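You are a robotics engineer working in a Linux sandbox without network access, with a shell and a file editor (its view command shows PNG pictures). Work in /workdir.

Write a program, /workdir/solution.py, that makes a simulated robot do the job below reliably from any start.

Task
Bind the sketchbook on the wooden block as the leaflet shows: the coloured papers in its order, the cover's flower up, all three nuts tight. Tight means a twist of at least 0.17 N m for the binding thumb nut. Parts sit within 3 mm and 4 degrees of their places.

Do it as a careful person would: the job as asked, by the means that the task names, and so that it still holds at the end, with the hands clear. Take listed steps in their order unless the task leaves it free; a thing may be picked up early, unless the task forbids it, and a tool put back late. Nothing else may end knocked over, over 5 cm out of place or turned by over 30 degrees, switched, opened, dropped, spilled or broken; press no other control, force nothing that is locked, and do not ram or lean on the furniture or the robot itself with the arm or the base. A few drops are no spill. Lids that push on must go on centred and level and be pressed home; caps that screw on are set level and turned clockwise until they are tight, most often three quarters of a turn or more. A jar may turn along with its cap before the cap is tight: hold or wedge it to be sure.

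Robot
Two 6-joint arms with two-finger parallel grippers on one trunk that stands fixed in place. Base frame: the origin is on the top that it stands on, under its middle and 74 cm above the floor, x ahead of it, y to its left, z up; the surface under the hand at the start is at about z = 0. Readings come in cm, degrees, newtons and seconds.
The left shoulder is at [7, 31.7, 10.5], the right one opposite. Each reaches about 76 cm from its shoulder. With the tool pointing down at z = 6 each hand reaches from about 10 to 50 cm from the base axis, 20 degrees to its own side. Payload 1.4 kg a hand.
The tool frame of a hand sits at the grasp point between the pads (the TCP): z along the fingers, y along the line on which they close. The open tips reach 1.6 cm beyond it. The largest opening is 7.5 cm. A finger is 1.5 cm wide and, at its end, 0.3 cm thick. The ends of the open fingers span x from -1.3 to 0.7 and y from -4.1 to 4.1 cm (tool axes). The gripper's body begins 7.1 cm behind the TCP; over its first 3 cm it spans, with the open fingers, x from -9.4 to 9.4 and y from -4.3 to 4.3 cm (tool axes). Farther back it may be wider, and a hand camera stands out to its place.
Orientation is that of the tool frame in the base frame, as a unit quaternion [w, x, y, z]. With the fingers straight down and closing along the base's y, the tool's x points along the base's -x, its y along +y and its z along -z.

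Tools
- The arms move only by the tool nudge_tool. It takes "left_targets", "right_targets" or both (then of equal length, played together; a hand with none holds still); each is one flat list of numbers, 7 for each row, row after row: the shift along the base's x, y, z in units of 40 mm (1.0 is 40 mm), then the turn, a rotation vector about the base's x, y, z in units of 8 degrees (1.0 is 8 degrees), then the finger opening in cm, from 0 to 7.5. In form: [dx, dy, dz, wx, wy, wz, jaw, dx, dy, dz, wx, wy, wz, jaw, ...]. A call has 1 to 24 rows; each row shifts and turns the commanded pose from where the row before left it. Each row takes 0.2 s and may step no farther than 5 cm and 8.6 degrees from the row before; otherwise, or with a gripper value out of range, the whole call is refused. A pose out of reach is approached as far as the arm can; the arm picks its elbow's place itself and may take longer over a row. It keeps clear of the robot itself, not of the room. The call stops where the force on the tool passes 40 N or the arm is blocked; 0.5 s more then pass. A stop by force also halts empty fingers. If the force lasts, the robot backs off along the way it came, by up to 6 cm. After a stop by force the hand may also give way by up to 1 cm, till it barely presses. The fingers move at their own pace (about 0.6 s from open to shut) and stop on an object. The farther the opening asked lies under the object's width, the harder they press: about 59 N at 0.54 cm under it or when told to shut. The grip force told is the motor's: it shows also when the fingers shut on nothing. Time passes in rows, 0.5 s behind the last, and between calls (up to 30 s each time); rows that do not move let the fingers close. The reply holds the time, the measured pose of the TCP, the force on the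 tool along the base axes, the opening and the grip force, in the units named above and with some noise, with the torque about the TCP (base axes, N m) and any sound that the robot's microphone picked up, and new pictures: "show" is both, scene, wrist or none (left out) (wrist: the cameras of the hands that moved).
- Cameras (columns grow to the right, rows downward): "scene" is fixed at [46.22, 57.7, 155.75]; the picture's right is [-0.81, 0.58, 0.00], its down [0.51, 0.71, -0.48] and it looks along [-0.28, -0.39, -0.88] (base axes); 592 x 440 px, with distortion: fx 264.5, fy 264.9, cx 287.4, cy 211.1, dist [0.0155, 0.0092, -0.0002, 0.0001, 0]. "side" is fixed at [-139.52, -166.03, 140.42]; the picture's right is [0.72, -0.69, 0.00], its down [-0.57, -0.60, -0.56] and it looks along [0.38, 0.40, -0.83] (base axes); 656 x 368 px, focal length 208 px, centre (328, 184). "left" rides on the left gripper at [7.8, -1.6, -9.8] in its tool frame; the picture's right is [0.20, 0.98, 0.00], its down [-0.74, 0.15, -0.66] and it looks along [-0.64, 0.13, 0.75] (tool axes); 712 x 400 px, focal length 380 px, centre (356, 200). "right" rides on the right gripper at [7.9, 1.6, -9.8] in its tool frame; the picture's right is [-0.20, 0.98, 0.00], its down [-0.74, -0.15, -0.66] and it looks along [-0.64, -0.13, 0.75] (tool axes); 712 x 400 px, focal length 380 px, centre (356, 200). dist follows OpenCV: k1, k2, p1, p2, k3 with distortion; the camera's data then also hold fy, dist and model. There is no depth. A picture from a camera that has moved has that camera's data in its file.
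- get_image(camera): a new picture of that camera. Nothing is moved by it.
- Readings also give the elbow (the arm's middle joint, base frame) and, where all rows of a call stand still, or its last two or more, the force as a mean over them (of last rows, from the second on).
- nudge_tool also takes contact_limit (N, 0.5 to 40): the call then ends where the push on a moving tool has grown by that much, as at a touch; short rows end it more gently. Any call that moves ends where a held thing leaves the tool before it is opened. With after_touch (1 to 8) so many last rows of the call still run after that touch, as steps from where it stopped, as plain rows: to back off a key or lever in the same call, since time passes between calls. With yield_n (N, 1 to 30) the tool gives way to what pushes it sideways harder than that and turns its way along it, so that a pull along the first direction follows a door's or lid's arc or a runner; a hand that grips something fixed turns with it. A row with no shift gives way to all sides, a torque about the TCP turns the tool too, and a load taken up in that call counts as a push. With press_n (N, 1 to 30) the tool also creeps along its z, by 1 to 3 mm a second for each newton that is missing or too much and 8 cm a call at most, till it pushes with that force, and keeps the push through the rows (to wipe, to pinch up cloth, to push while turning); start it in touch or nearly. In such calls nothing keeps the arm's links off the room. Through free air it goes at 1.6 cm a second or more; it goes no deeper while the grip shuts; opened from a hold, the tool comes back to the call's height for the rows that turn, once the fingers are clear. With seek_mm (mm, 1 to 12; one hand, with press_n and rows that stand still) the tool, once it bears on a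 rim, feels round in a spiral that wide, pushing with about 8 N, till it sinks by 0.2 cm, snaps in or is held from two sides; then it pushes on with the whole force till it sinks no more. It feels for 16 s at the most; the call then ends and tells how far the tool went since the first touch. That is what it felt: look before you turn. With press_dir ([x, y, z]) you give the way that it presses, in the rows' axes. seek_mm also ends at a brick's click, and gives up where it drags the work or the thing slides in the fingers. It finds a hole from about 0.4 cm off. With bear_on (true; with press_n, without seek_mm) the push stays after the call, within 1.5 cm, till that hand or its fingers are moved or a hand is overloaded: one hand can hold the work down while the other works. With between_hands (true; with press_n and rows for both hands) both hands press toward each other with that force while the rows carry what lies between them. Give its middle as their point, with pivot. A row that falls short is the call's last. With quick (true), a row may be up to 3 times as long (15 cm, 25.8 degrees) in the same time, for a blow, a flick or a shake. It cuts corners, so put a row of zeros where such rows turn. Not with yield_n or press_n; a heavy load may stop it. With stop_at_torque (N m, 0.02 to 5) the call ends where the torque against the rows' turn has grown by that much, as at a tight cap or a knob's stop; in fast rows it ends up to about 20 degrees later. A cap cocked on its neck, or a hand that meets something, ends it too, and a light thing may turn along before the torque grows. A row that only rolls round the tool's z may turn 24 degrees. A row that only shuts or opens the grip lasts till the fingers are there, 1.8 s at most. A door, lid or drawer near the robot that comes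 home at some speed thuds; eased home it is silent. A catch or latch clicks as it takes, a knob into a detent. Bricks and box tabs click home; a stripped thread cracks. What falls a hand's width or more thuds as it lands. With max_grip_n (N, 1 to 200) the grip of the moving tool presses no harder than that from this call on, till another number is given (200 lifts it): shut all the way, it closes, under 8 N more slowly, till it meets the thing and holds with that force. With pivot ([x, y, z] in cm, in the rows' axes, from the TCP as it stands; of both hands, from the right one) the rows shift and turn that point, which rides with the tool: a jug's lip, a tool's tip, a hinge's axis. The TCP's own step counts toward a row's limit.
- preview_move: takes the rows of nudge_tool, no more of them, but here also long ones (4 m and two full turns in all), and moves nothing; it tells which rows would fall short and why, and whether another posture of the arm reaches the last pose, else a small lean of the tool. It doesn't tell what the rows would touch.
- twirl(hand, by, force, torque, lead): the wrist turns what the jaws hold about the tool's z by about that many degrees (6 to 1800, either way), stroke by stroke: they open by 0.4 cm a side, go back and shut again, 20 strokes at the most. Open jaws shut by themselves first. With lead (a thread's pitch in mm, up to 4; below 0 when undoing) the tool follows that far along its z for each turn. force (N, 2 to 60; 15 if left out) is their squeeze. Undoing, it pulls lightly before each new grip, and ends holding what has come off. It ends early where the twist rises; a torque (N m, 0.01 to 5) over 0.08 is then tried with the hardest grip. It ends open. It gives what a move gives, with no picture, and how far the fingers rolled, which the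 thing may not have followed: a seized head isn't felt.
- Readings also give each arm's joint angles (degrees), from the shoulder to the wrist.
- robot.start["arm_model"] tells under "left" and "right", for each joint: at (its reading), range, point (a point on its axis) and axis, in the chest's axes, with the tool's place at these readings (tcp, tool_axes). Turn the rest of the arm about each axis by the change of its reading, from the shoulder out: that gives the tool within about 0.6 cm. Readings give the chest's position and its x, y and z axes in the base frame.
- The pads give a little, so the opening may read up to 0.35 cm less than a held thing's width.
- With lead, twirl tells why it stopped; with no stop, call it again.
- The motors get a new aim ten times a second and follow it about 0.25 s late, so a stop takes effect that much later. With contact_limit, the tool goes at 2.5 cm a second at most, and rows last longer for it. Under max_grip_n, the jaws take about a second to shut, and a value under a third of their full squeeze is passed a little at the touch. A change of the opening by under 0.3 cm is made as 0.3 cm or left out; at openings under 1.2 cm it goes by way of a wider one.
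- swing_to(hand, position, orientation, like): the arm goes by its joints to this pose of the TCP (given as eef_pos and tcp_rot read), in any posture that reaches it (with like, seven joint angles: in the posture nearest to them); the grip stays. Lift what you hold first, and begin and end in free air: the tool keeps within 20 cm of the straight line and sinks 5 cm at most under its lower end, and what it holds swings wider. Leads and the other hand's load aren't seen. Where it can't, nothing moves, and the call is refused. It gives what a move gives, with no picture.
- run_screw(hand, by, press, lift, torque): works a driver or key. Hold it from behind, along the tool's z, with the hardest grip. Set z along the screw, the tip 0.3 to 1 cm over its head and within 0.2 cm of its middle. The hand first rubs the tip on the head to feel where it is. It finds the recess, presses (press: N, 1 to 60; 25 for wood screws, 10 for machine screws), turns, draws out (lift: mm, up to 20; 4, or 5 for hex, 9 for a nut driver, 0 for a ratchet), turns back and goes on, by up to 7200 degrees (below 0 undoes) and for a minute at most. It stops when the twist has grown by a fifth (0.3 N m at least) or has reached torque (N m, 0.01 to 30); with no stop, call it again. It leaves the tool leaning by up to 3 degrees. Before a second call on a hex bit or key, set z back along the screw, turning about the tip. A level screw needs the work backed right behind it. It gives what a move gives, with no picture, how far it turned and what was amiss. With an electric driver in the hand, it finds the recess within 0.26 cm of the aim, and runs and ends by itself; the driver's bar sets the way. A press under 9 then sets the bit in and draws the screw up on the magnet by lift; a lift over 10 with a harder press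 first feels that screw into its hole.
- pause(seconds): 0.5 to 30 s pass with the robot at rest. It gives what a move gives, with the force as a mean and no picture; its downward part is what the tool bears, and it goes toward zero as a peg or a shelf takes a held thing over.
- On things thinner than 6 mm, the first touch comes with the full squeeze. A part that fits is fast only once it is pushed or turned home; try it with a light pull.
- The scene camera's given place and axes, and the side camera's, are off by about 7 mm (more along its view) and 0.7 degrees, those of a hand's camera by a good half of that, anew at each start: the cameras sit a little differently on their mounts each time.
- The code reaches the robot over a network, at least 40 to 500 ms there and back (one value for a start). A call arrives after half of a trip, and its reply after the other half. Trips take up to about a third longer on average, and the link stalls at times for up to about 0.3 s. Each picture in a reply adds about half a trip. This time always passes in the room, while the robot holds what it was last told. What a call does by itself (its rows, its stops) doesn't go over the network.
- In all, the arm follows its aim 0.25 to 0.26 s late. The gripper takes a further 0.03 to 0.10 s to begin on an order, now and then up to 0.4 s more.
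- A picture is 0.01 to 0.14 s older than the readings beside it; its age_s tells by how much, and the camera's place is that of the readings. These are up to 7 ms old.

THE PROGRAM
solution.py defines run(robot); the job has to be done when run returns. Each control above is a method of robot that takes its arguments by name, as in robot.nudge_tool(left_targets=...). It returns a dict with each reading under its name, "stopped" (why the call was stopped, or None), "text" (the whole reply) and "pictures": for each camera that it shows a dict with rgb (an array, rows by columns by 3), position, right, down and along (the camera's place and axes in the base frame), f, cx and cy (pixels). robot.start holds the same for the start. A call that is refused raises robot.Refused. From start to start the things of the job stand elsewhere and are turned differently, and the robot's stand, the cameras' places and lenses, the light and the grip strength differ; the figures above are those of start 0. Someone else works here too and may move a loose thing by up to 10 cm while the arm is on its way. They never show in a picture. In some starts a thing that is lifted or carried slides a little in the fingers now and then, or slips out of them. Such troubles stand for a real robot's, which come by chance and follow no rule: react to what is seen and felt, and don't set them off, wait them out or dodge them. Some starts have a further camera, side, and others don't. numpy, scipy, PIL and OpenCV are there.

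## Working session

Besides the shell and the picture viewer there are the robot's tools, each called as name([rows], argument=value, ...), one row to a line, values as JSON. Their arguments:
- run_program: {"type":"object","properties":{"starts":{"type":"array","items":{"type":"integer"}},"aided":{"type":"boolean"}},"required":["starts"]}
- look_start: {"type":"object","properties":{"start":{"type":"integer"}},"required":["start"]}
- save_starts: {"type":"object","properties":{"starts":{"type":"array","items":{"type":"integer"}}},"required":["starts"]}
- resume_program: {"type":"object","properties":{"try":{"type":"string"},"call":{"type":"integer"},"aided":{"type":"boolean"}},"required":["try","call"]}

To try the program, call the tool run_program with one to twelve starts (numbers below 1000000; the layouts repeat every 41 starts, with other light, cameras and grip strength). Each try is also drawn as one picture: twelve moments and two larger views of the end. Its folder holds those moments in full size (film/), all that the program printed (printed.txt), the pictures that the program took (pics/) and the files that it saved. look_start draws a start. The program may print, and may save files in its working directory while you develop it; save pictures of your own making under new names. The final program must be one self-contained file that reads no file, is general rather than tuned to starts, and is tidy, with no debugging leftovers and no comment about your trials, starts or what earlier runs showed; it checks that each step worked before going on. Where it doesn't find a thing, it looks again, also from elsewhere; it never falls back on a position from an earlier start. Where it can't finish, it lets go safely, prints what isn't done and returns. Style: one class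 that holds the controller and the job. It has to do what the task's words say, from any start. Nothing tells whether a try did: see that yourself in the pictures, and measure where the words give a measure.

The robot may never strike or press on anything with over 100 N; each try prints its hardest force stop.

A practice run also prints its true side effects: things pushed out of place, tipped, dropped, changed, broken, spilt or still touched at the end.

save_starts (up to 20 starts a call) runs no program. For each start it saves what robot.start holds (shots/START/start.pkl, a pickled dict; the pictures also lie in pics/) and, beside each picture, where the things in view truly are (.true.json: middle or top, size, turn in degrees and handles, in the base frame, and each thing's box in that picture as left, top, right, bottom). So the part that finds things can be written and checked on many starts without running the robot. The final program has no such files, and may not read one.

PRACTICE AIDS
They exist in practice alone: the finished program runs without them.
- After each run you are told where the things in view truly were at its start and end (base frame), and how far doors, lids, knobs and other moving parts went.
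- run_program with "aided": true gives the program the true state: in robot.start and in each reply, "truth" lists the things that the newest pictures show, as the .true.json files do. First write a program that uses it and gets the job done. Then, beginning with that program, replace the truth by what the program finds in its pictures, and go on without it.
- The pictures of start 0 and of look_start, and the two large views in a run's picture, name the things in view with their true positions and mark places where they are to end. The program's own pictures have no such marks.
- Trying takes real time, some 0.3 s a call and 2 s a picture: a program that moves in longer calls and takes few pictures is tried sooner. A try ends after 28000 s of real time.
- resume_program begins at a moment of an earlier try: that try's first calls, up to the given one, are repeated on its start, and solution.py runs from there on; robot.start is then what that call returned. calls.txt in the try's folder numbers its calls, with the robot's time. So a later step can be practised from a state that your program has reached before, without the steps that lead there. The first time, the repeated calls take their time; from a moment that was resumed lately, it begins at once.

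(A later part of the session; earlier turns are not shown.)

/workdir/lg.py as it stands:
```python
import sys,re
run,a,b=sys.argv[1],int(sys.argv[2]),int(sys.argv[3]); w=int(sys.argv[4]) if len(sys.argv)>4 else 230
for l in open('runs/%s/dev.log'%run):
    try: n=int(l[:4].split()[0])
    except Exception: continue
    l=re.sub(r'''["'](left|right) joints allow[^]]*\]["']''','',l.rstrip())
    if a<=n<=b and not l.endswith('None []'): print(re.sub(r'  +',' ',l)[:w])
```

```bash
cd /workdir && python3 lg.py 030_start123 40 175 215 | grep -v locate | cut -c1-215 | head -120
```

```text
 40 jaws left 2.6 F[-1. -0. -2.] T[-0.02 0.01 0.02] w2.58 g 0.1
 40 route left 0 vias to [ 60. 10. 99. 57. -20. 56.] 0.0s
 42 line left [-15.19 24.75 9.59] err [0.05 0.14 0.03 | 0.17 -0.03 0.10] F[-0. 0. 1.] T[ 0.01 0.02 -0.02] w2.58 room 31
 43 sight bar 0.93 407 at [-12.25 24.72 1.33 | 0.02 0.41 -1.03] d [-0.01 -0.01 0.00 | -0.15 0.02 0.03] truth [-12.2 24.7 3.5] y89 t0
 45 line left [-13.82 24.74 6.59] err [0.05 0.11 -0.04 | -0.18 -0.32 -0.05] F[-1. -1. -1.] T[-0.01 -0.02 -0.01] w2.58 room 38
 46 sight bar 0.94 409 at [-12.26 24.72 1.33 | 0.01 0.64 -1.02] d [-0.01 -0.00 -0.00 | -0.01 0.23 0.01] truth [-12.2 24.7 3.5] y89 t0
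 50 line left [-12.9 24.73 4.59] err [-0.01 0.08 -0.08 | 0.03 -0.04 0.20] F[0. 1. 2.] T[ 0.1 -0.12 0.02] w2.55 room 43
 51 jaws left 0 F[-1. -2. -0.] T[ 0.01 -0.02 0.05] w0.48 g 58.9
 52 step left [0.00 0.00 4.00 | 0.00 0.00 0.00] went [-0.08 0.09 3.88 | -0.36 0.24 0.03] F[ 0. -0. -3.] T[ 0.03 -0.02 0.05] w0.48
 52 route left 2 vias to [ 7. 8. 97. 49. -3. 4.] 0.2s
 55 sight bar 0.95 357 at [2.78 0.28 8.97 | 0.43 -0.91 -0.24] d [-0.06 0.02 -0.04 | 0.13 -0.31 -0.15] truth [ 2.8 0.3 11.1] y90 t1
 56 step left [-0.04 -0.26 -1.59 | -0.44 0.91 0.24] went [-0.33 -0.45 -1.60 | -0.20 1.40 -0.18] F[ 1. 0. -1.] T[-0.02 0.06 0.01] w0.48
 57 sight bar 0.96 362 at [2.42 -0.10 7.43 | 0.08 0.46 -0.39] d [0.09 0.09 0.04 | -0.12 -0.02 0.08] truth [ 2.5 -0.1 9.6] y90 t0
 58 step left [0.18 0.07 -0.04 | -0.05 -0.32 0.27] went [0.16 -0.00 -0.15 | -0.07 0.00 0.34] F[-1. 0. -2.] T[-0.03 0.04 0. ] w0.48
 59 sight bar 0.97 365 at [2.54 -0.12 7.29 | 0.03 0.50 -0.16] d [-0.03 -0.01 0.00 | -0.00 0.05 -0.11] truth [ 2.6 -0.1 9.4] y90 t0
 60 step left [0.09 0.09 0.06 | -0.02 -0.35 0.11] went [0.09 0.18 0.02 | -0.03 -0.25 0.12] F[ 1. 0. -1.] T[0.01 0.05 0. ] w0.48
 61 sight bar 0.95 358 at [2.72 -0.13 7.28 | -0.09 0.03 -0.18] d [0.04 0.00 0.02 | -0.13 -0.25 0.13] truth [ 2.8 -0.1 9.4] y90 t0
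 62 sight bar 0.95 360 at [2.72 -0.13 7.28 | -0.07 0.02 -0.15] d [0.00 0.00 -0.00 | 0.01 -0.02 0.01] truth [ 2.8 -0.1 9.4] y90 t0
 63 step left [-0.02 0.12 -0.75 | 0.07 -0.02 0.15] went [-0.05 0.11 -0.71 | -0.05 -0.11 0.22] F[1. 0. 0.] T[ 0. 0.05 -0.03] w0.48
 64 sight bar 0.95 358 at [2.66 0.00 6.60 | -0.11 0.01 -0.01] d [-0.02 0.01 0.03 | 0.02 0.13 -0.10] truth [2.7 0. 8.7] y90 t0
 65 line left [2.08 0.02 8.81] err [0.09 0.01 0.54 | -0.22 -0.35 -0.03] F[-2. -0. 12.] T[0.02 0.03 0. ] w0.48 room 45
 66 sight bar 0.97 364 at [2.81 0.08 6.31 | -0.30 -0.54 0.03] d [0.01 -0.06 0.01 | -0.00 -0.02 -0.13] truth [2.9 0.1 8.4] y90 t1
 67 step left [-0.11 -0.08 -0.00 | 0.00 0.00 -0.03] went [0.01 -0.04 0.02 | 0.03 -0.36 -0.11] F[-1. -0. 11.] T[-0.1 -0.01 -0.02] w0.48
 69 sight bar 0.91 344 at [2.95 0.03 6.31 | -0.31 -1.22 -0.17] d [-0.00 0.04 -0.01 | -0.24 -0.11 -0.17] truth [3. 0. 8.4] y90 t1
 70 step left [-0.25 -0.03 -0.00 | 0.00 0.00 0.17] went [0.01 -0.07 -0.02 | 0.04 -0.69 -0.10] F[-1. 0. 11.] T[-0.17 0.03 -0.01] w0.48
 72 sight bar 0.97 366 at [3.03 -0.09 6.30 | -0.32 -2.03 -0.02] d [-0.03 0.01 0.01 | 0.07 -0.09 -0.12] truth [ 3.1 -0.1 8.4] y90 t2
 72 TROUBLE the bar did not slip into its place
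 73 step left [0.00 0.00 3.50 | 0.00 0.00 0.00] went [-0.49 -0.16 2.74 | -0.24 1.26 -0.07] F[ 1. 1. -2.] T[-0.02 0. 0. ] w0.48
 73 route left 0 vias to [ 7. 9. 96. 50. -2. 3.] 0.0s
 75 sight bar 0.95 359 at [2.62 0.09 8.97 | 0.15 -0.29 0.08] d [0.04 -0.01 -0.00 | 0.24 0.01 0.07] truth [ 2.7 0.1 11.1] y90 t0
 76 step left [0.09 -0.07 -1.59 | -0.15 0.30 -0.08] went [-0.03 0.00 -1.40 | -0.10 0.33 -0.14] F[0. 0. 1.] T[-0.05 0.01 -0.01] w0.48
 77 sight bar 0.96 361 at [2.54 0.04 7.57 | 0.13 0.16 0.01] d [-0.04 0.03 -0.03 | 0.12 0.18 0.18] truth [2.7 0. 9.7] y90 t0
 78 step left [0.10 -0.02 -0.14 | -0.09 -0.12 -0.01] went [0.12 0.01 -0.17 | -0.02 -0.11 0.11] F[-0. 1. -0.] T[-0.01 0.08 -0.01] w0.48
 79 sight bar 0.95 358 at [2.67 0.05 7.43 | 0.12 0.13 0.01] d [0.00 0.00 0.02 | -0.08 0.08 -0.09] truth [2.8 0. 9.6] y90 t0
 80 sight bar 0.95 359 at [2.67 0.05 7.41 | 0.13 0.04 0.04] d [0.00 -0.00 -0.00 | 0.00 -0.08 0.02] truth [2.8 0. 9.6] y90 t0
 81 step left [0.02 -0.04 -0.89 | -0.13 -0.04 -0.04] went [-0.02 0.06 -0.84 | 0.09 0.00 0.14] F[ 0. -1. -0.] T[0. 0.03 0.02] w0.48
 82 sight bar 0.95 357 at [2.67 0.05 6.58 | 0.07 -0.10 0.01] d [0.01 -0.01 0.00 | -0.13 -0.11 -0.09] truth [2.8 0. 8.7] y90 t0
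 83 line left [2.09 0.01 8.81] err [0.14 -0.09 0.50 | 0.01 -0.21 -0.24] F[-4. 1. 13.] T[-0.21 0.03 -0.04] w0.48 room 45
 84 sight bar 0.96 362 at [2.87 0.04 6.32 | -0.21 -0.36 -0.34] d [-0.01 -0.05 0.03 | -0.25 0.07 -0.23] truth [3. 0. 8.5] y90 t0
 85 step left [-0.17 -0.04 -0.00 | 0.00 0.00 0.34] went [0.01 -0.01 -0.00 | 0.01 -0.36 0.00] F[-3. 0. 14.] T[-0.21 -0.01 0. ] w0.48
 87 sight bar 0.97 364 at [3.06 -0.03 6.32 | -0.24 -0.94 -0.67] d [0.04 0.01 -0.03 | -0.11 0.03 -0.34] truth [3.2 0. 8.4] y90 t1
 88 step left [-0.36 0.03 -0.00 | 0.00 0.00 0.67] went [-0.02 0.11 -0.01 | -0.07 -0.72 0.34] F[ 0. -0. 9.] T[-0.17 0.03 -0.06] w0.48
 90 sight bar 0.97 364 at [3.15 -0.06 6.31 | -0.24 -1.75 -0.78] d [-0.04 0.01 -0.00 | 0.19 0.04 -0.80] truth [ 3.2 -0.1 8.4] y90 t2
 90 TROUBLE the bar did not slip into its place
 91 step left [0.00 0.00 3.50 | 0.00 0.00 0.00] went [-0.71 0.02 2.58 | -0.27 1.73 -0.07] F[-0. -1. -2.] T[-0.02 -0.01 0.02] w0.48
 91 route left 0 vias to [ 7. 9. 97. 49. -2. 2.] 0.0s
 93 sight bar 0.95 359 at [2.62 0.03 9.06 | 0.11 -0.28 -0.32] d [0.04 -0.00 0.05 | 0.27 -0.13 0.03] truth [ 2.7 0. 11.2] y90 t0
 94 step left [0.10 -0.02 -1.68 | -0.12 0.28 0.32] went [0.05 -0.06 -1.48 | 0.18 0.23 0.27] F[ 0. 0. -1.] T[-0.01 0.04 -0.02] w0.48
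 95 sight bar 0.96 361 at [2.64 0.03 7.56 | 0.28 -0.23 -0.02] d [-0.02 0.03 -0.07 | 0.08 0.03 0.01] truth [2.7 0. 9.7] y90 t1
 96 step left [0.05 -0.01 -0.13 | -0.19 0.16 0.01] went [0.04 0.02 -0.23 | -0.26 0.24 0.06] F[-1. 0. -0.] T[ 0.03 0.04 -0.03] w0.48
 97 sight bar 0.96 363 at [2.64 -0.01 7.33 | 0.08 -0.01 0.01] d [-0.03 0.01 0.00 | 0.02 0.03 0.11] truth [ 2.8 -0.1 9.5] y90 t0
 98 sight bar 0.96 362 at [2.64 -0.01 7.32 | 0.08 -0.04 0.04] d [0.00 0.00 -0.01 | -0.01 -0.03 0.02] truth [ 2.8 -0.1 9.5] y90 t0
 99 step left [0.06 0.02 -0.79 | -0.08 0.04 -0.04] went [0.09 0.01 -0.74 | 0.20 0.01 0.16] F[ 0. -1. -0.] T[ 0.01 0.04 -0.03] w0.48
100 sight bar 0.95 360 at [2.74 -0.00 6.61 | 0.11 0.19 0.11] d [0.02 -0.02 0.06 | -0.18 0.22 -0.08] truth [2.9 0. 8.7] y90 t0
101 line left [2.08 0.02 8.78] err [0.08 -0.00 0.53 | -0.08 -0.40 -0.04] F[-3. 0. 14.] T[-0.18 0.03 -0.01] w0.48 room 45
102 sight bar 0.97 367 at [2.83 -0.05 6.32 | -0.31 -0.66 -0.19] d [-0.02 -0.03 -0.01 | -0.20 -0.02 -0.11] truth [ 2.9 -0.1 8.4] y90 t1
103 step left [-0.13 0.05 -0.00 | 0.00 0.00 0.19] went [-0.00 0.03 -0.02 | -0.02 -0.14 0.12] F[-3. -0. 15.] T[-0.17 0.03 -0.05] w0.48
105 sight bar 0.96 363 at [2.91 -0.05 6.31 | -0.36 -1.14 -0.21] d [0.00 0.05 0.00 | 0.25 -0.08 -0.13] truth [ 3. -0.1 8.4] y90 t1
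106 step left [-0.21 0.05 -0.00 | 0.00 0.00 0.21] went [-0.01 0.00 0.04 | 0.13 -0.47 0.03] F[-2. 0. 10.] T[-0.06 -0.04 -0.03] w0.48
108 sight bar 0.94 355 at [2.99 -0.05 6.30 | -0.30 -1.87 -0.13] d [-0.00 -0.03 0.02 | -0.08 -0.28 -0.26] truth [ 3.1 -0.1 8.4] y90 t2
108 TROUBLE the bar did not slip into its place
109 step left [0.00 0.00 3.50 | 0.00 0.00 0.00] went [-0.25 -0.05 2.69 | -0.04 1.16 -0.02] F[ 2. 1. -1.] T[ 0. -0.02 0. ] w0.48
109 route left 0 vias to [ 7. 9. 96. 49. -2. 2.] 0.0s
111 sight bar 0.94 354 at [2.68 -0.06 8.75 | -0.11 -0.10 -0.08] d [0.02 0.01 -0.05 | 0.16 0.13 -0.05] truth [ 2.8 -0.1 10.9] y90 t0
112 step left [0.02 0.06 -1.37 | 0.11 0.10 0.08] went [-0.12 -0.01 -1.22 | 0.10 0.47 0.02] F[-2. -0. -2.] T[-0.02 -0.03 0. ] w0.48
113 sight bar 0.94 356 at [2.48 -0.04 7.62 | -0.13 0.32 -0.09] d [-0.04 0.01 0.05 | -0.03 0.10 -0.03] truth [ 2.6 -0.1 9.8] y90 t0
114 step left [0.20 0.04 -0.24 | 0.13 -0.32 0.09] went [0.14 0.08 -0.18 | -0.02 -0.22 0.11] F[ 2. -0. -1.] T[-0.05 0.06 0.01] w0.48
115 sight bar 0.94 356 at [2.72 -0.01 7.37 | -0.07 -0.00 -0.13] d [0.08 0.00 -0.04 | 0.09 -0.12 -0.05] truth [2.8 0. 9.5] y90 t0
116 sight bar 0.96 362 at [2.71 -0.01 7.37 | -0.04 -0.02 -0.12] d [0.00 0.00 -0.01 | 0.02 -0.02 0.01] truth [2.8 0. 9.5] y90 t0
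117 step left [-0.02 0.01 -0.84 | 0.04 0.02 0.12] went [-0.11 0.02 -0.87 | -0.00 -0.00 0.00] F[ 2. -0. 0.] T[-0.05 0.05 -0.01] w0.48
118 sight bar 0.94 356 at [2.56 -0.01 6.50 | -0.19 -0.00 -0.41] d [-0.06 -0.02 -0.01 | -0.13 0.05 -0.23] truth [2.7 0. 8.6] y90 t0
119 step left [0.10 -0.00 0.02 | 0.13 0.00 0.29] went [0.07 -0.08 0.01 | 0.03 -0.13 -0.11] F[-1. 0. -1.] T[ 0. 0.02 -0.03] w0.48
120 sight bar 0.95 357 at [2.59 -0.01 6.54 | -0.20 -0.01 -0.53] d [-0.04 0.02 0.01 | -0.08 0.10 -0.17] truth [2.7 0. 8.7] y90 t0
121 step left [0.08 -0.01 -0.01 | 0.14 0.01 0.37] went [0.08 0.10 -0.01 | 0.51 0.02 0.34] F[-1. 0. -2.] T[-0.02 -0.03 -0.01] w0.48
122 sight bar 0.93 352 at [2.67 0.17 6.55 | 0.42 0.15 -0.17] d [-0.02 0.01 0.02 | 0.04 0.05 -0.01] truth [2.8 0.1 8.7] y90 t1
123 step left [0.02 -0.10 -0.01 | -0.30 -0.11 0.12] went [0.05 -0.04 -0.05 | -0.14 0.11 0.09] F[-2. 0. -2.] T[-0.02 0.03 -0.04] w0.48
124 sight bar 0.95 358 at [2.73 0.13 6.53 | 0.41 0.23 0.03] d [0.03 -0.02 0.03 | 0.02 -0.12 0.04] truth [2.9 0.1 8.7] y90 t1
125 step left [-0.03 -0.08 0.00 | -0.29 -0.16 -0.03] went [0.03 -0.10 0.02 | 0.12 -0.11 0.02] F[-3. 0. -1.] T[ 0. 0.04 -0.02] w0.48
126 sight bar 0.96 361 at [2.75 0.09 6.54 | 0.24 -0.13 -0.01] d [0.01 -0.01 -0.01 | -0.14 -0.06 -0.09] truth [2.9 0. 8.7] y90 t1
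127 step left [-0.03 -0.06 -0.01 | -0.17 0.09 0.01] went [0.01 -0.00 -0.00 | -0.64 -0.03 0.22] F[-2. -1. -2.] T[-0.02 0.08 0.03] w0.48
128 sight bar 0.97 367 at [2.77 -0.05 6.54 | -0.17 -0.11 -0.11] d [-0.00 -0.02 -0.00 | 0.20 0.08 -0.18] truth [ 2.9 -0.1 8.7] y90 t0
129 line left [2.12 0.04 8.78] err [0.12 -0.08 0.55 | -0.03 -0.79 -0.08] F[-1. 1. 12.] T[-0.16 0.04 -0.01] w0.48 room 45
130 sight bar 0.94 354 at [2.92 -0.04 6.31 | -0.24 -0.98 -0.38] d [0.02 0.03 -0.01 | -0.24 -0.01 -0.31] truth [ 3. -0.1 8.4] y90 t1
131 step left [-0.22 0.04 -0.00 | 0.00 0.00 0.38] went [-0.01 0.05 0.01 | 0.02 -0.47 0.01] F[-2. -0. 10.] T[-0.2 0.05 -0.05] w0.48
133 sight bar 0.93 350 at [2.99 -0.04 6.31 | -0.31 -1.63 -0.41] d [-0.02 -0.01 0.02 | 0.08 -0.25 -0.25] truth [ 3.1 -0.1 8.4] y90 t1
134 step left [-0.29 0.04 -0.00 | 0.00 0.00 0.41] went [-0.03 0.02 -0.01 | 0.11 -0.57 0.14] F[0. 0. 9.] T[-0.13 -0.01 -0.05] w0.48
136 sight bar 0.96 363 at [3.04 -0.03 6.30 | -0.23 -2.19 -0.40] d [0.01 0.01 -0.01 | -0.05 0.01 -0.60] truth [ 3.1 -0.1 8.4] y90 t2
136 TROUBLE the bar did not slip into its place
137 step left [0.00 0.00 3.50 | 0.00 0.00 0.00] went [-0.48 -0.03 2.81 | -0.08 1.65 -0.03] F[-1. -0. -4.] T[-0.04 -0.01 0.02] w0.48
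137 route left 0 vias to [ 6. 9. 96. 49. -1. -0.] 0.0s
139 sight bar 0.96 363 at [2.64 -0.04 9.02 | -0.00 -0.08 -0.51] d [-0.01 0.00 -0.03 | 0.17 0.25 -0.25] truth [ 2.8 -0.1 11.2] y90 t0
140 step left [0.06 0.04 -1.64 | -0.00 0.08 0.51] went [-0.22 0.15 -1.50 | 0.13 0.37 0.38] F[ 0. -1. -0.] T[-0.02 0.05 -0.01] w0.48
141 sight bar 0.97 366 at [2.41 0.04 7.53 | 0.14 0.25 -0.30] d [0.03 -0.00 0.01 | 0.09 0.08 0.01] truth [2.5 0. 9.7] y90 t0
142 step left [0.28 -0.04 -0.15 | -0.14 -0.25 0.30] went [0.28 -0.05 -0.26 | -0.04 0.00 0.22] F[-2. -1. -2.] T[-0.01 0. -0.02] w0.48
143 sight bar 0.96 362 at [2.65 0.04 7.28 | 0.08 0.32 -0.07] d [-0.04 -0.03 0.01 | -0.06 0.05 -0.07] truth [2.8 0. 9.4] y90 t0
144 sight bar 0.97 365 at [2.66 0.04 7.28 | 0.07 0.28 -0.11] d [0.01 0.00 0.00 | -0.01 -0.04 -0.04] truth [2.8 0. 9.4] y90 t0
145 step left [0.02 -0.03 -0.76 | -0.07 -0.28 0.11] went [0.12 -0.10 -0.69 | -0.23 -0.26 0.07] F[-1. -0. -1.] T[ 0.02 0.06 -0.02] w0.48
146 sight bar 0.69 259 at [2.98 -0.03 6.61 | 0.35 0.21 -1.06] d [0.18 -0.03 0.01 | 0.57 0.27 -1.07] truth [2.9 0. 8.7] y86 t0
146 sight bar 0.95 357 at [2.80 0.03 6.60 | -0.10 0.00 -4.10] d [0.00 0.03 0.01 | 0.13 0.05 -4.12] truth [2.9 0. 8.7] y86 t0
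147 step left [-0.06 -0.06 -0.05 | 0.04 -0.01 2.87] went [-0.08 -0.01 -0.27 | 0.20 -0.23 2.98] F[2. 1. 1.] T[ 0.09 0.04 -0.02] w0.48
148 sight bar 0.97 365 at [2.71 0.04 6.28 | 0.18 0.04 -1.31] d [-0.05 -0.01 0.02 | -0.05 0.03 -0.17] truth [2.8 0. 8.4] y89 t0
149 step left [-0.00 -0.03 0.18 | -0.14 -0.03 0.91] went [0.05 -0.07 0.06 | -0.13 -0.14 0.68] F[-1. -1. -3.] T[ 0.02 -0.03 0.03] w0.48
150 sight bar 0.95 360 at [2.77 -0.05 6.37 | 0.03 -0.13 -0.77] d [0.02 0.02 0.00 | 0.06 0.02 -0.10] truth [ 2.9 -0.1 8.5] y90 t1
151 step left [-0.04 0.03 0.11 | -0.03 0.09 0.54] went [-0.00 0.02 0.27 | -0.03 0.23 0.58] F[-2. 0. -1.] T[-0.05 -0.03 -0.02] w0.48
152 sight bar 0.92 348 at [2.75 -0.06 6.64 | -0.01 0.18 -0.19] d [-0.02 -0.01 -0.04 | -0.08 0.10 0.03] truth [ 2.9 -0.1 8.8] y90 t0
153 step left [-0.04 0.04 -0.08 | 0.01 -0.13 0.14] went [-0.14 0.03 -0.19 | -0.13 -0.12 0.09] F[ 2. 1. -0.] T[-0.01 0.03 -0.02] w0.48
154 sight bar 0.97 364 at [2.61 -0.07 6.43 | -0.12 0.06 -0.25] d [0.00 0.03 0.03 | 0.04 0.01 -0.07] truth [ 2.8 -0.1 8.6] y90 t0
155 step left [0.06 0.04 0.07 | 0.08 -0.04 0.17] went [0.16 -0.01 0.16 | 0.21 -0.11 0.17] F[-2. 1. -2.] T[ 0. -0.02 -0.06] w0.48
156 sight bar 0.96 361 at [2.83 0.05 6.66 | 0.04 -0.48 -0.12] d [0.06 0.08 0.06 | -0.03 -0.39 -0.10] truth [3. 0. 8.8] y90 t1
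157 line left [ 2.09 -0.16 8.72] err [-0.01 0.15 0.27 | 0.06 -0.12 0.12] F[-3. -1. 2.] T[-0.21 0.04 -0.01] w0.48 room 45
158 sight bar 0.96 297 at [2.74 0.01 5.91 | -0.05 -0.40 -0.07] d [0.03 -0.12 -0.08 | -0.14 -0.23 -0.17] truth [2.8 0. 8. ] y90 t0
159 jaws left 2.6 F[1. 0. 1.] T[-0.01 0.01 -0.03] w2.58 g 0.1
160 step left [-1.66 -0.28 3.63 | 0.00 0.00 0.00] went [-1.49 -0.22 3.44 | 0.01 -0.01 -0.00] F[ 0. 0. -1.] T[ 0.04 -0.04 0.01] w2.58
161 sight bar 0.92 290 at [2.70 -0.00 5.91 | -0.16 0.25 -0.46] d [-0.00 -0.00 0.03 | -0.16 0.25 -0.46] truth [2.8 0. 8. ] y90 t0
161 MARK seat_bar t 284.4
161 MARK clear_nuts t 284.4
162 jaws left 2.6 F[ 1. 0. -0.] T[ 0.01 -0.02 0. ] w2.58 g 0.0
162 route left 1 vias to [-11. 9. 89. 74. -35. 74.] 0.1s
164 sight back cover 0.95 166 at [-3.20 -25.49 6.80 | 0.00 89.93 -0.00] d [0.00 0.01 -0.00 | -0.00 -0.07 -0.00] truth [ -3.2 -25.5 6.8] y90 t90
166 line left [ -3.2 -19.69 11.1 ] err [-0.02 -0.03 -0.04 | -0.13 0.00 -0.07] F[0. 0. 0.] T[-0.02 0.02 -0.02] w2.58 room 28
```

```bash
cd /workdir && cat src/d_control.py
```

```text
class Binder:
    """Drives both arms by sight and does the job."""

    class Failed(Exception):
        """A step could not be done."""

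    class Short(Failed):
        """An arm could not follow its rows."""

    def __init__(self, robot):
        self.robot = robot
        self.state = robot.start
        self.opening = {hand: WIDEST for hand in FOOT}
        # Per arm: its foot in the work frame, joint offsets, joint give per N m, and its camera's mount.
        self.prior = {hand: np.r_[np.add(FOOT[hand], (-38, -36, 0)), np.zeros(9), 0, 0.03, 0.03, 0.7, 0.6, 0.6,
                                  np.zeros(6)] for hand in FOOT}
        self.doubt = {hand: np.r_[5, 5, 0.7, np.array([1.2, 1.2, 3]) * DEG, 0.01, 1.5, 1.5, 4, 3, 3,
                                  0.01, 0.15, 0.15, 0.6, 0.6, 0.8, 0.25, 0.25, 0.5, [0.3 * DEG] * 3] for hand in FOOT}
        self.model = {hand: self.prior[hand].copy() for hand in FOOT}
        self.covariance = {hand: np.diag(self.doubt[hand] ** 2) for hand in FOOT}
        self.trim = {hand: np.eye(4) for hand in FOOT}
        self.sightings = {hand: [] for hand in FOOT}
        self.mounts = {hand: [] for hand in FOOT}
        self.shapes = {"board": board_shape(), "block": BLOCK, "bar": BAR, "strip": STRIP}
        self.shapes.update({name: NUT for name in NUTS})
        self.poses = {"board": np.eye(4), "block": np.eye(4), "strip": STRIP_REST}
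        for name, slot in SLOTS.items():
            self.shapes[name] = sheet_shape(thickness(name))
            self.poses[name] = slot_pose(*slot)
        self.held = {}
        self.held_width = {}
        self.last_seen = {}
        self.misses = Counter()
        self.tumbled = set()
        self.threaded = []
        self.under_sheet = False
        self.random = np.random.default_rng(0)

    # Where the arms are.

    def reading(self, hand):
        """The TCP's pose as the motors tell it, from the arm's foot."""
        w, x, y, z = self.state[hand + "_tcp_rot"]
        return motion(np.r_[np.subtract(self.state[hand + "_eef_pos"], FOOT[hand]),
                            Rotation.from_quat([x, y, z, w]).as_rotvec()])

    @staticmethod
    def picture_pose(picture):
        return axes(picture["right"], picture["down"], picture["along"], picture["position"])

    def joints(self, hand):
        return joints_for(self.reading(hand))

    @staticmethod
    def true_links(model, joints):
        return motion(model[:6]) @ link_frames(joints + model[6:12] + model[12:18] * gravity_torques(joints))

    def true_camera(self, hand, model, joints):
        return self.true_links(model, joints)[..., 6, :, :] @ MOUNT[hand] @ motion(model[18:])

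    def tool(self, hand):
        """The TCP's true pose in the work frame."""
        return self.trim[hand] @ self.true_links(self.model[hand], self.joints(hand))[6]

    def solve(self, hand, pose):
        """The joint readings at which the TCP truly has this pose, or each of these poses."""
        model = self.model[hand]
        joints = true = joints_for(inverse(self.trim[hand] @ motion(model[:6])) @ np.asarray(pose))
        for _ in range(2):
            joints = true - model[6:12] - model[12:18] * gravity_torques(np.nan_to_num(joints))
        return joints

    def calibrate(self, hand):
        """Refits the arm's model to all its sightings of the board and of its own fingers."""
        joints, cameras, weights = (np.array(part) for part in zip(*self.sightings[hand]))

        def misses(model):
            errors = (weights @ gap(self.true_camera(hand, model, joints), cameras)[..., None])[..., 0]
            errors /= (1 + (errors ** 2).sum(1, keepdims=True) / 20) ** 0.25
            return np.concatenate([errors.ravel(), (model - self.prior[hand]) / self.doubt[hand]]
                                  + [weight @ (model[18:] - mount) for mount, weight in self.mounts[hand]])

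        result = least_squares(misses, self.model[hand], x_scale=self.doubt[hand], max_nfev=8)
        self.model[hand] = result.x
        self.covariance[hand] = inverse(result.jac.T @ result.jac)

    # What is where.

    def pose_of(self, name):
        for hand, (held, in_hand) in self.held.items():
            if held == name:
                return self.tool(hand) @ in_hand
        return self.poses[name]

    def scene(self, without=()):
        names = list(self.poses) + [name for name, _ in self.held.values()]
        return [part for name in dict.fromkeys(names) if name not in without
                for part in placed(self.pose_of(name), self.shapes[name])]

    def balls(self, hand, joints, opening, load=None, told=False):
        """Centres and radii of balls that cover an arm and a load: as they truly lie, or as the motors tell it."""
        links = self.true_links(self.model[hand], joints)
        links = shift(*FOOT[hand]) @ link_frames(joints) if told else self.trim[hand] @ links
        on_hand = hand_balls(hand, opening)
        if load:
            on_hand = np.vstack([on_hand, shape_balls(placed(load[1], self.shapes[load[0]]))])
        centres = [carry(links[:, link], [place]) for link, place, _ in ARM_BALLS]
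        return (np.concatenate(centres + [carry(links[:, 6], on_hand[:, :3])], 1),
                np.r_[[radius for _, _, radius in ARM_BALLS], on_hand[:, 3]])

    def clearance(self, hand, joints, opening=None, load=None, without=(), extra=(), facing=None):
        """For rows of joint angles, the least distance of the arm from the things and from the robot itself."""
        opening = self.opening[hand] if opening is None else opening
        facing = self.joints(OTHER[hand]) if facing is None else np.array(facing, float)
        things = self.scene(tuple(without) + ((load[0],) if load else ())) + KEEP_OUT + list(extra)
        return np.minimum(self.room_among(things, hand, joints, opening, load, facing, told=False),
                          self.room_among([], hand, joints, opening, None, facing, told=True) - 0.45)

    def room_among(self, things, hand, joints, opening, load, facing, told):
        centres, radii = self.balls(hand, joints, opening, load, told)
        theirs, their_radii = self.balls(OTHER[hand], facing[None], self.opening[OTHER[hand]], None, told)
        feet = {side: shift(*FOOT[side]) if told else motion(self.model[side][:6]) for side in FOOT}
        things = things + placed(feet[hand] @ shift(*-np.array(FOOT[hand])), MAST)
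        things += placed(feet[LEFT], ARM_BASE) + placed(feet[RIGHT], ARM_BASE)
        points = centres.reshape(-1, 3)
        free = np.minimum(distances(things, points), (cdist(points, theirs[0]) - their_radii).min(1))
        free = (free.reshape(len(joints), -1) - radii)[:, len(FOOT_BALLS):]
        inner, outer = slice(len(FOOT_BALLS + UPPER_BALLS)), slice(len(ARM_BALLS), None)
        own = norm(centres[:, outer, None] - centres[:, None, inner], axis=-1) - radii[outer, None] - radii[inner]
        return np.minimum(free.min(1), own.min((1, 2)))

    # Looking.

    def snap(self, hand):
        """A view from a hand's camera, placed by the arm's model."""
        picture = self.robot.get_image(camera=hand)["pictures"][hand]
        read = shift(*-np.array(FOOT[hand])) @ self.picture_pose(picture) @ inverse(MOUNT[hand])
        view = SimpleNamespace(
            hand=hand, joints=joints_for(read), rgb=picture["rgb"], focal=picture["f"], distances=None,
            centre=np.array([picture["cx"], picture["cy"]]) - 0.5, opening=self.state[hand + "_width"],
            image=cv2.GaussianBlur(picture["rgb"].astype(np.float32), (0, 0), 0.6))
        view.camera = self.trim[hand] @ self.true_camera(hand, self.model[hand], view.joints)
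        self.mask_hands(view)
        return view

    def mask_hands(self, view):
        hand, other = view.hand, OTHER[view.hand]
        covered = np.zeros(view.rgb.shape[:2], np.uint8)
        into = inverse(MOUNT[hand] @ motion(self.model[hand][18:]))
        for hull in hand_hulls(view.opening):
            cv2.fillConvexPoly(covered, cv2.convexHull(np.int32(pixels(view, carry(into, hull)))), 1)
        centres, radii = self.balls(other, self.joints(other)[None], self.opening[other])
        for centre, radius in zip(carry(inverse(view.camera), centres[0]), radii):
            if centre[2] > max(radius, 0.5 * norm(centre)):
                size = (radius + 0.5) * view.focal * norm(centre) / centre[2] ** 2
                cv2.circle(covered, tuple(int(k) for k in pixels(view, centre)), int(size), 1, -1)
        covered[[0, -1]] = covered[:, [0, -1]] = 1
        view.free = 1 - cv2.dilate(covered, np.ones((7, 7), np.uint8))
        view.distances = None

    def sight_fingers(self, view):
        """Finds the camera's mount from the outline of the open fingers."""
        mount = MOUNT[view.hand]
        own = SimpleNamespace(**{**vars(view), "camera": mount, "distances": None,
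                                 "free": np.pad(np.ones_like(view.free)[5:-5, 5:-5], 5)})
        fit = fit_pose([own], finger_edges(view.opening), np.eye(4), np.r_[0.4, 0.3, 0.45, [0.3 * DEG] * 3],
                       pivot=mount[:3, 3], step=0.15, tries=3000)
        if fit.share > 0.88:
            to_camera = np.kron(np.eye(2), mount[:3, :3].T)
            weight = self.weight(to_camera @ fit.information @ to_camera.T, spread(0.03, 0.05))
            self.mounts[view.hand].append((gap(np.eye(4), inverse(mount) @ inverse(fit.pose) @ mount), weight))
            self.model[view.hand][18:] = np.median([seen for seen, _ in self.mounts[view.hand]], 0)
            self.mask_hands(view)

    @staticmethod
    def weight(information, floor):
        """Whitening matrix of a fit's pose, with allowance for model errors."""
        covariance = 9 * inverse(information + np.diag(spread(20, 50) ** -2)) + np.diag(floor ** 2)
        return inverse(np.linalg.cholesky(covariance))

    def locate(self, view):
        """Finds the view's camera from the edges of the board and its things, and learns from it."""
        hand, model = view.hand, self.model[view.hand]
        camera = self.true_camera(hand, model, view.joints)
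        nudged = [self.true_camera(hand, model + step, view.joints) for step in np.diag(self.doubt[hand] * 1e-3)]
        slopes = gap(camera, np.array(nudged)).T / (self.doubt[hand] * 1e-3)
        doubt = 1.5 * slopes @ self.covariance[hand] @ slopes.T + np.diag(spread(0.12, 0.25) ** 2)
        carried = [name for name, _ in self.held.values()]
        fixed = self.scene(carried)
        in_front = [part for name in carried for part in placed(self.pose_of(name), self.shapes[name])]
        view.camera = camera
        vague = np.sqrt(np.trace(doubt[:3, :3]) + 900 * np.trace(doubt[3:, 3:]))
        for widen, tries in ((1, 0), (3, 4000))[int(vague > 0.5):] if vague < 1.5 else ((1, 40000),):
            fit = fit_pose([view], fixed, np.eye(4), widen * doubt, in_front, camera[:3, 3], 0.5, tries,
                           (12, 8, 5, 3, 2) if tries else (6, 4, 3, 2))
            view.located = fit.share > (0.6 if vague < 1.5 else 0.72) and fit.matched > 60
            if view.located:
                break
        if vague < 1 and tries and fit.share < 0.75 and self.follow_board(view, fixed, in_front, fit.share):
            return self.locate(view)
        if view.located:
            view.camera = inverse(fit.pose) @ camera
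            kept = [seen for seen in self.sightings[hand] if np.abs(seen[0] - view.joints).max() > 3]
            weight = self.weight(fit.information, spread(0.07, 0.15))
            self.sightings[hand] = kept + [(view.joints, view.camera, weight)]
            self.calibrate(hand)
        self.trim[hand] = view.camera @ inverse(self.true_camera(hand, self.model[hand], view.joints))
        return fit

    def follow_board(self, view, fixed, in_front, share):
        """Where the board has plainly been pushed along the table, moves the arms' feet in its frame."""
        fit = fit_pose([view], fixed, np.eye(4), spread((3, 3, 0.15), (0.2, 0.2, 4)), in_front, (-6, 0, 0), 0.5, 20000,
                       (12, 8, 5, 3, 2))
        if fit.share < max(0.75, share + 0.15) or fit.matched < 200 or norm(gap(np.eye(4), fit.pose) / spread(0.5, 1)) < 1:
            return False
        for hand in FOOT:
            for model in (self.model[hand], self.prior[hand]):
                model[:6] = gap(np.eye(4), inverse(fit.pose) @ motion(model[:6]))
            self.sightings[hand] = [(joints, inverse(fit.pose) @ camera, weight)
                                    for joints, camera, weight in self.sightings[hand]]
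        return True

    def look(self, hand):
        view = self.snap(hand)
        if len(self.mounts[hand]) < 4 and view.opening > WIDEST - 0.2:
            self.sight_fingers(view)
        self.locate(view)
        return view

    def sight(self, views, name, doubt, shape=None, expected=None, tries=0, **options):
        """Fits one thing's pose near where it is expected."""
        fit = partial(fit_pose, views, shape or self.shapes[name], self.pose_of(name) if expected is None else expected,
                      doubt, self.scene([name]), **{"step": 0.25, **options})
        near = fit()
        if not tries:
            return near
        searched = fit(tries=tries)
        return searched if searched.share > near.share + 0.02 else near

    # Moving.

    @staticmethod
    def targets(hand, steps, opening):
        rows = [np.r_[step[:3] / 4, step[3:] / DEG / 8, opening] for step in steps]
        return {hand + "_targets": np.concatenate(rows).tolist()}

    def meets_itself(self, joints, opening):
        """Asks the robot whether the left arm, coming from above, would meet it in one of these postures."""
        start = self.joints(LEFT)
        corners = [start, *np.where([1, 0, 0, 0, 1, 1], [start, joints[0]], PARKED[LEFT]), joints[0]]
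        way = np.vstack([np.linspace(a, b, 5, endpoint=False) for a, b in zip(corners, corners[1:])] + [joints])
        tools = link_frames(way)[:, 6]
        tools[-len(joints):, :2, 3] *= 0.975
        with suppress(self.robot.Refused):
            text = self.robot.preview_move(**self.targets(LEFT, gap(tools[:-1], tools[1:]), opening))["text"]
            short = re.search(r"(\d+) \(row \d+: the arm would meet", text)
            return bool(short) and int(short[1]) >= len(way) - len(joints)
        return False

    def play(self, hand, steps, **options):
        """Sends rows of shifts and turns; tells whether all of them ran."""
        for first in range(0, len(steps), 24):
            rows = self.targets(hand, steps[first:first + 24], self.opening[hand])
            self.state = self.robot.nudge_tool(**rows, **options)
            if hand in self.held and (self.state[hand + "_width"] < self.held_width[hand] / 2
                                      or "left the tool" in self.state["text"]):
                raise self.lose(hand)
            if self.state["stopped"]:
                if not {"contact_limit", "stop_at_torque"} & set(options):
                    raise self.Failed("the %s arm was stopped: %s" % (hand, self.state["stopped"]))
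                return False
            if "out of reach" in self.state["text"]:
                raise self.Short("the %s arm fell short" % hand)
        return True

    def step(self, hand, change, pace=1.5, **options):
        """Moves by a shift and a rotation vector, at pace cm a row."""
        count = int(max(norm(change[:3]) / pace, norm(change[3:]) / DEG / min(4 * pace, 7))) + 1
        return self.play(hand, [change / count] * count, **options)

    def way_to(self, hand, pose):
        joints = self.solve(hand, pose)
        if np.isnan(joints).any():
            raise self.Failed("a pose is out of reach")
        return gap(self.reading(hand), link_frames(joints)[6])

    def line(self, hand, pose, pace=1.5, within=0.12, corrections=3, **options):
        """Goes straight to a pose, then makes up for the sag until it is within so many cm."""
        if not self.step(hand, self.way_to(hand, pose), pace, **options):
            return False
        for _ in range(corrections):
            rest = self.way_to(hand, pose)
            if norm(rest[:3]) < within and norm(rest[3:]) < 3.5 * within * DEG:
                break
            if not self.step(hand, rest, pace, **options):
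                return False
        return True

    def route(self, hand, goal, wanted):
        """Corners of a clear path in joint space."""
        start, load, margin = self.joints(hand), self.held.get(hand), wanted
        ends = self.clearance(hand, np.array([start, goal]), load=load) - 0.25

        def clear(a, b):
            count = int(np.abs(b - a).max() / 2.5) + 2
            along = self.random.permutation(np.linspace(a, b, count))
            for joints in np.array_split(along, count // 6 + 1):
                away = np.abs(joints[:, None] - [start, goal]).max(-1)
                if (self.clearance(hand, joints, load=load) < np.minimum(margin, (ends + away / 12).min(1))).any():
                    return False
            return True

        if clear(start, goal):
            return [start, goal]
        reached = {0: [start], 1: [goal]}
        for attempt in range(600):
            margin = wanted * np.clip(1.5 - attempt / 240, 0.25, 1)
            middle = start + (goal - start) * self.random.uniform(0, 1) + [0, -10, -5, 0, 0, 0]
            via = np.clip(middle + self.random.normal(0, 8 + attempt % 200 / 8, 6), LOWEST + 9, HIGHEST - 9)
            if not supple(via) or self.clearance(hand, via[None], load=load)[0] < margin:
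                continue
            sides = [side for side in reached if clear(reached[side][0], via)]
            if len(sides) == 2:
                return [start, via, goal]
            for side in sides:
                for other in reached[1 - side][1:][-3:]:
                    if clear(via, other):
                        return [start, other, via, goal] if side else [start, via, other, goal]
                reached[side].append(via)
        raise self.Failed("no clear way for the %s arm" % hand)

    def swing(self, hand, goal, pace=3.5):
        """Goes round everything to these joint angles; takes a wider way where the arm falls short."""
        self.trim[hand] = np.eye(4)
        for margin in (2.0, 3.5, 5.0):
            corners, steps = self.route(hand, np.array(goal, float), margin), []
            for a, b in zip(corners, corners[1:]):
                fine = link_frames(np.linspace(a, b, 21))[:, 6]
                moves = gap(fine[:-1], fine[1:])
                count = int(20 * max(norm(moves[:, :3], axis=1).max() / pace,
                                     norm(moves[:, 3:], axis=1).max() / DEG / (2 * pace))) + 1
                tools = link_frames(np.linspace(a, b, count + 1))[:, 6]
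                steps += list(gap(tools[:-1], tools[1:]))
            with suppress(self.Short):
                return self.play(hand, steps)
        raise self.Failed("the %s arm did not get to its place" % hand)

    def parked(self, hand):
        return np.abs(self.joints(hand) - PARKED[hand]).max() < 4

    def park(self, hand):
        if not self.parked(hand):
            self.swing(hand, PARKED[hand])

    def through(self, hand, poses, pace=1.5, **options):
        """Goes through these poses in one go, starting from the first, where the hand is taken to be."""
        joints = self.solve(hand, poses)
        if np.isnan(joints).any():
            raise self.Failed("a pose is out of reach")
        readings, steps = link_frames(joints)[:, 6], []
        for change in gap(readings[:-1], readings[1:]):
            count = int(max(norm(change[:3]) / pace, norm(change[3:]) / DEG / 8.3)) + 1
            steps += [change / count] * count
        return self.play(hand, steps, **options)

    def back_off(self, hand, by, pace=1.5):
        self.step(hand, np.r_[-by * self.tool(hand)[:3, 2], 0, 0, 0], pace)

    def lift(self, hand, by, pace=0.8, **options):
        return self.step(hand, np.array([0, 0, by, 0, 0, 0.0]), pace, **options)

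    def travel(self, hand, pose, pace=3.5, within=0.3):
        """Goes round everything to this pose."""
        self.trim[hand] = np.eye(4)
        goal = self.solve(hand, pose)
        if joint_room(goal) < 0:
            raise self.Failed("a pose is out of reach")
        self.swing(hand, goal, pace)
        rest = self.way_to(hand, pose)
        if norm(rest[:3]) > within or norm(rest[3:]) > 3.5 * within * DEG:
            self.line(hand, pose, within=within)

    def jaws(self, hand, opening, **options):
        """Sets the opening and gives the one that was reached."""
        self.opening[hand] = opening
        with suppress(self.Short):
            self.play(hand, [np.zeros(6)] * 2, **options)
        return self.state[hand + "_width"]
```

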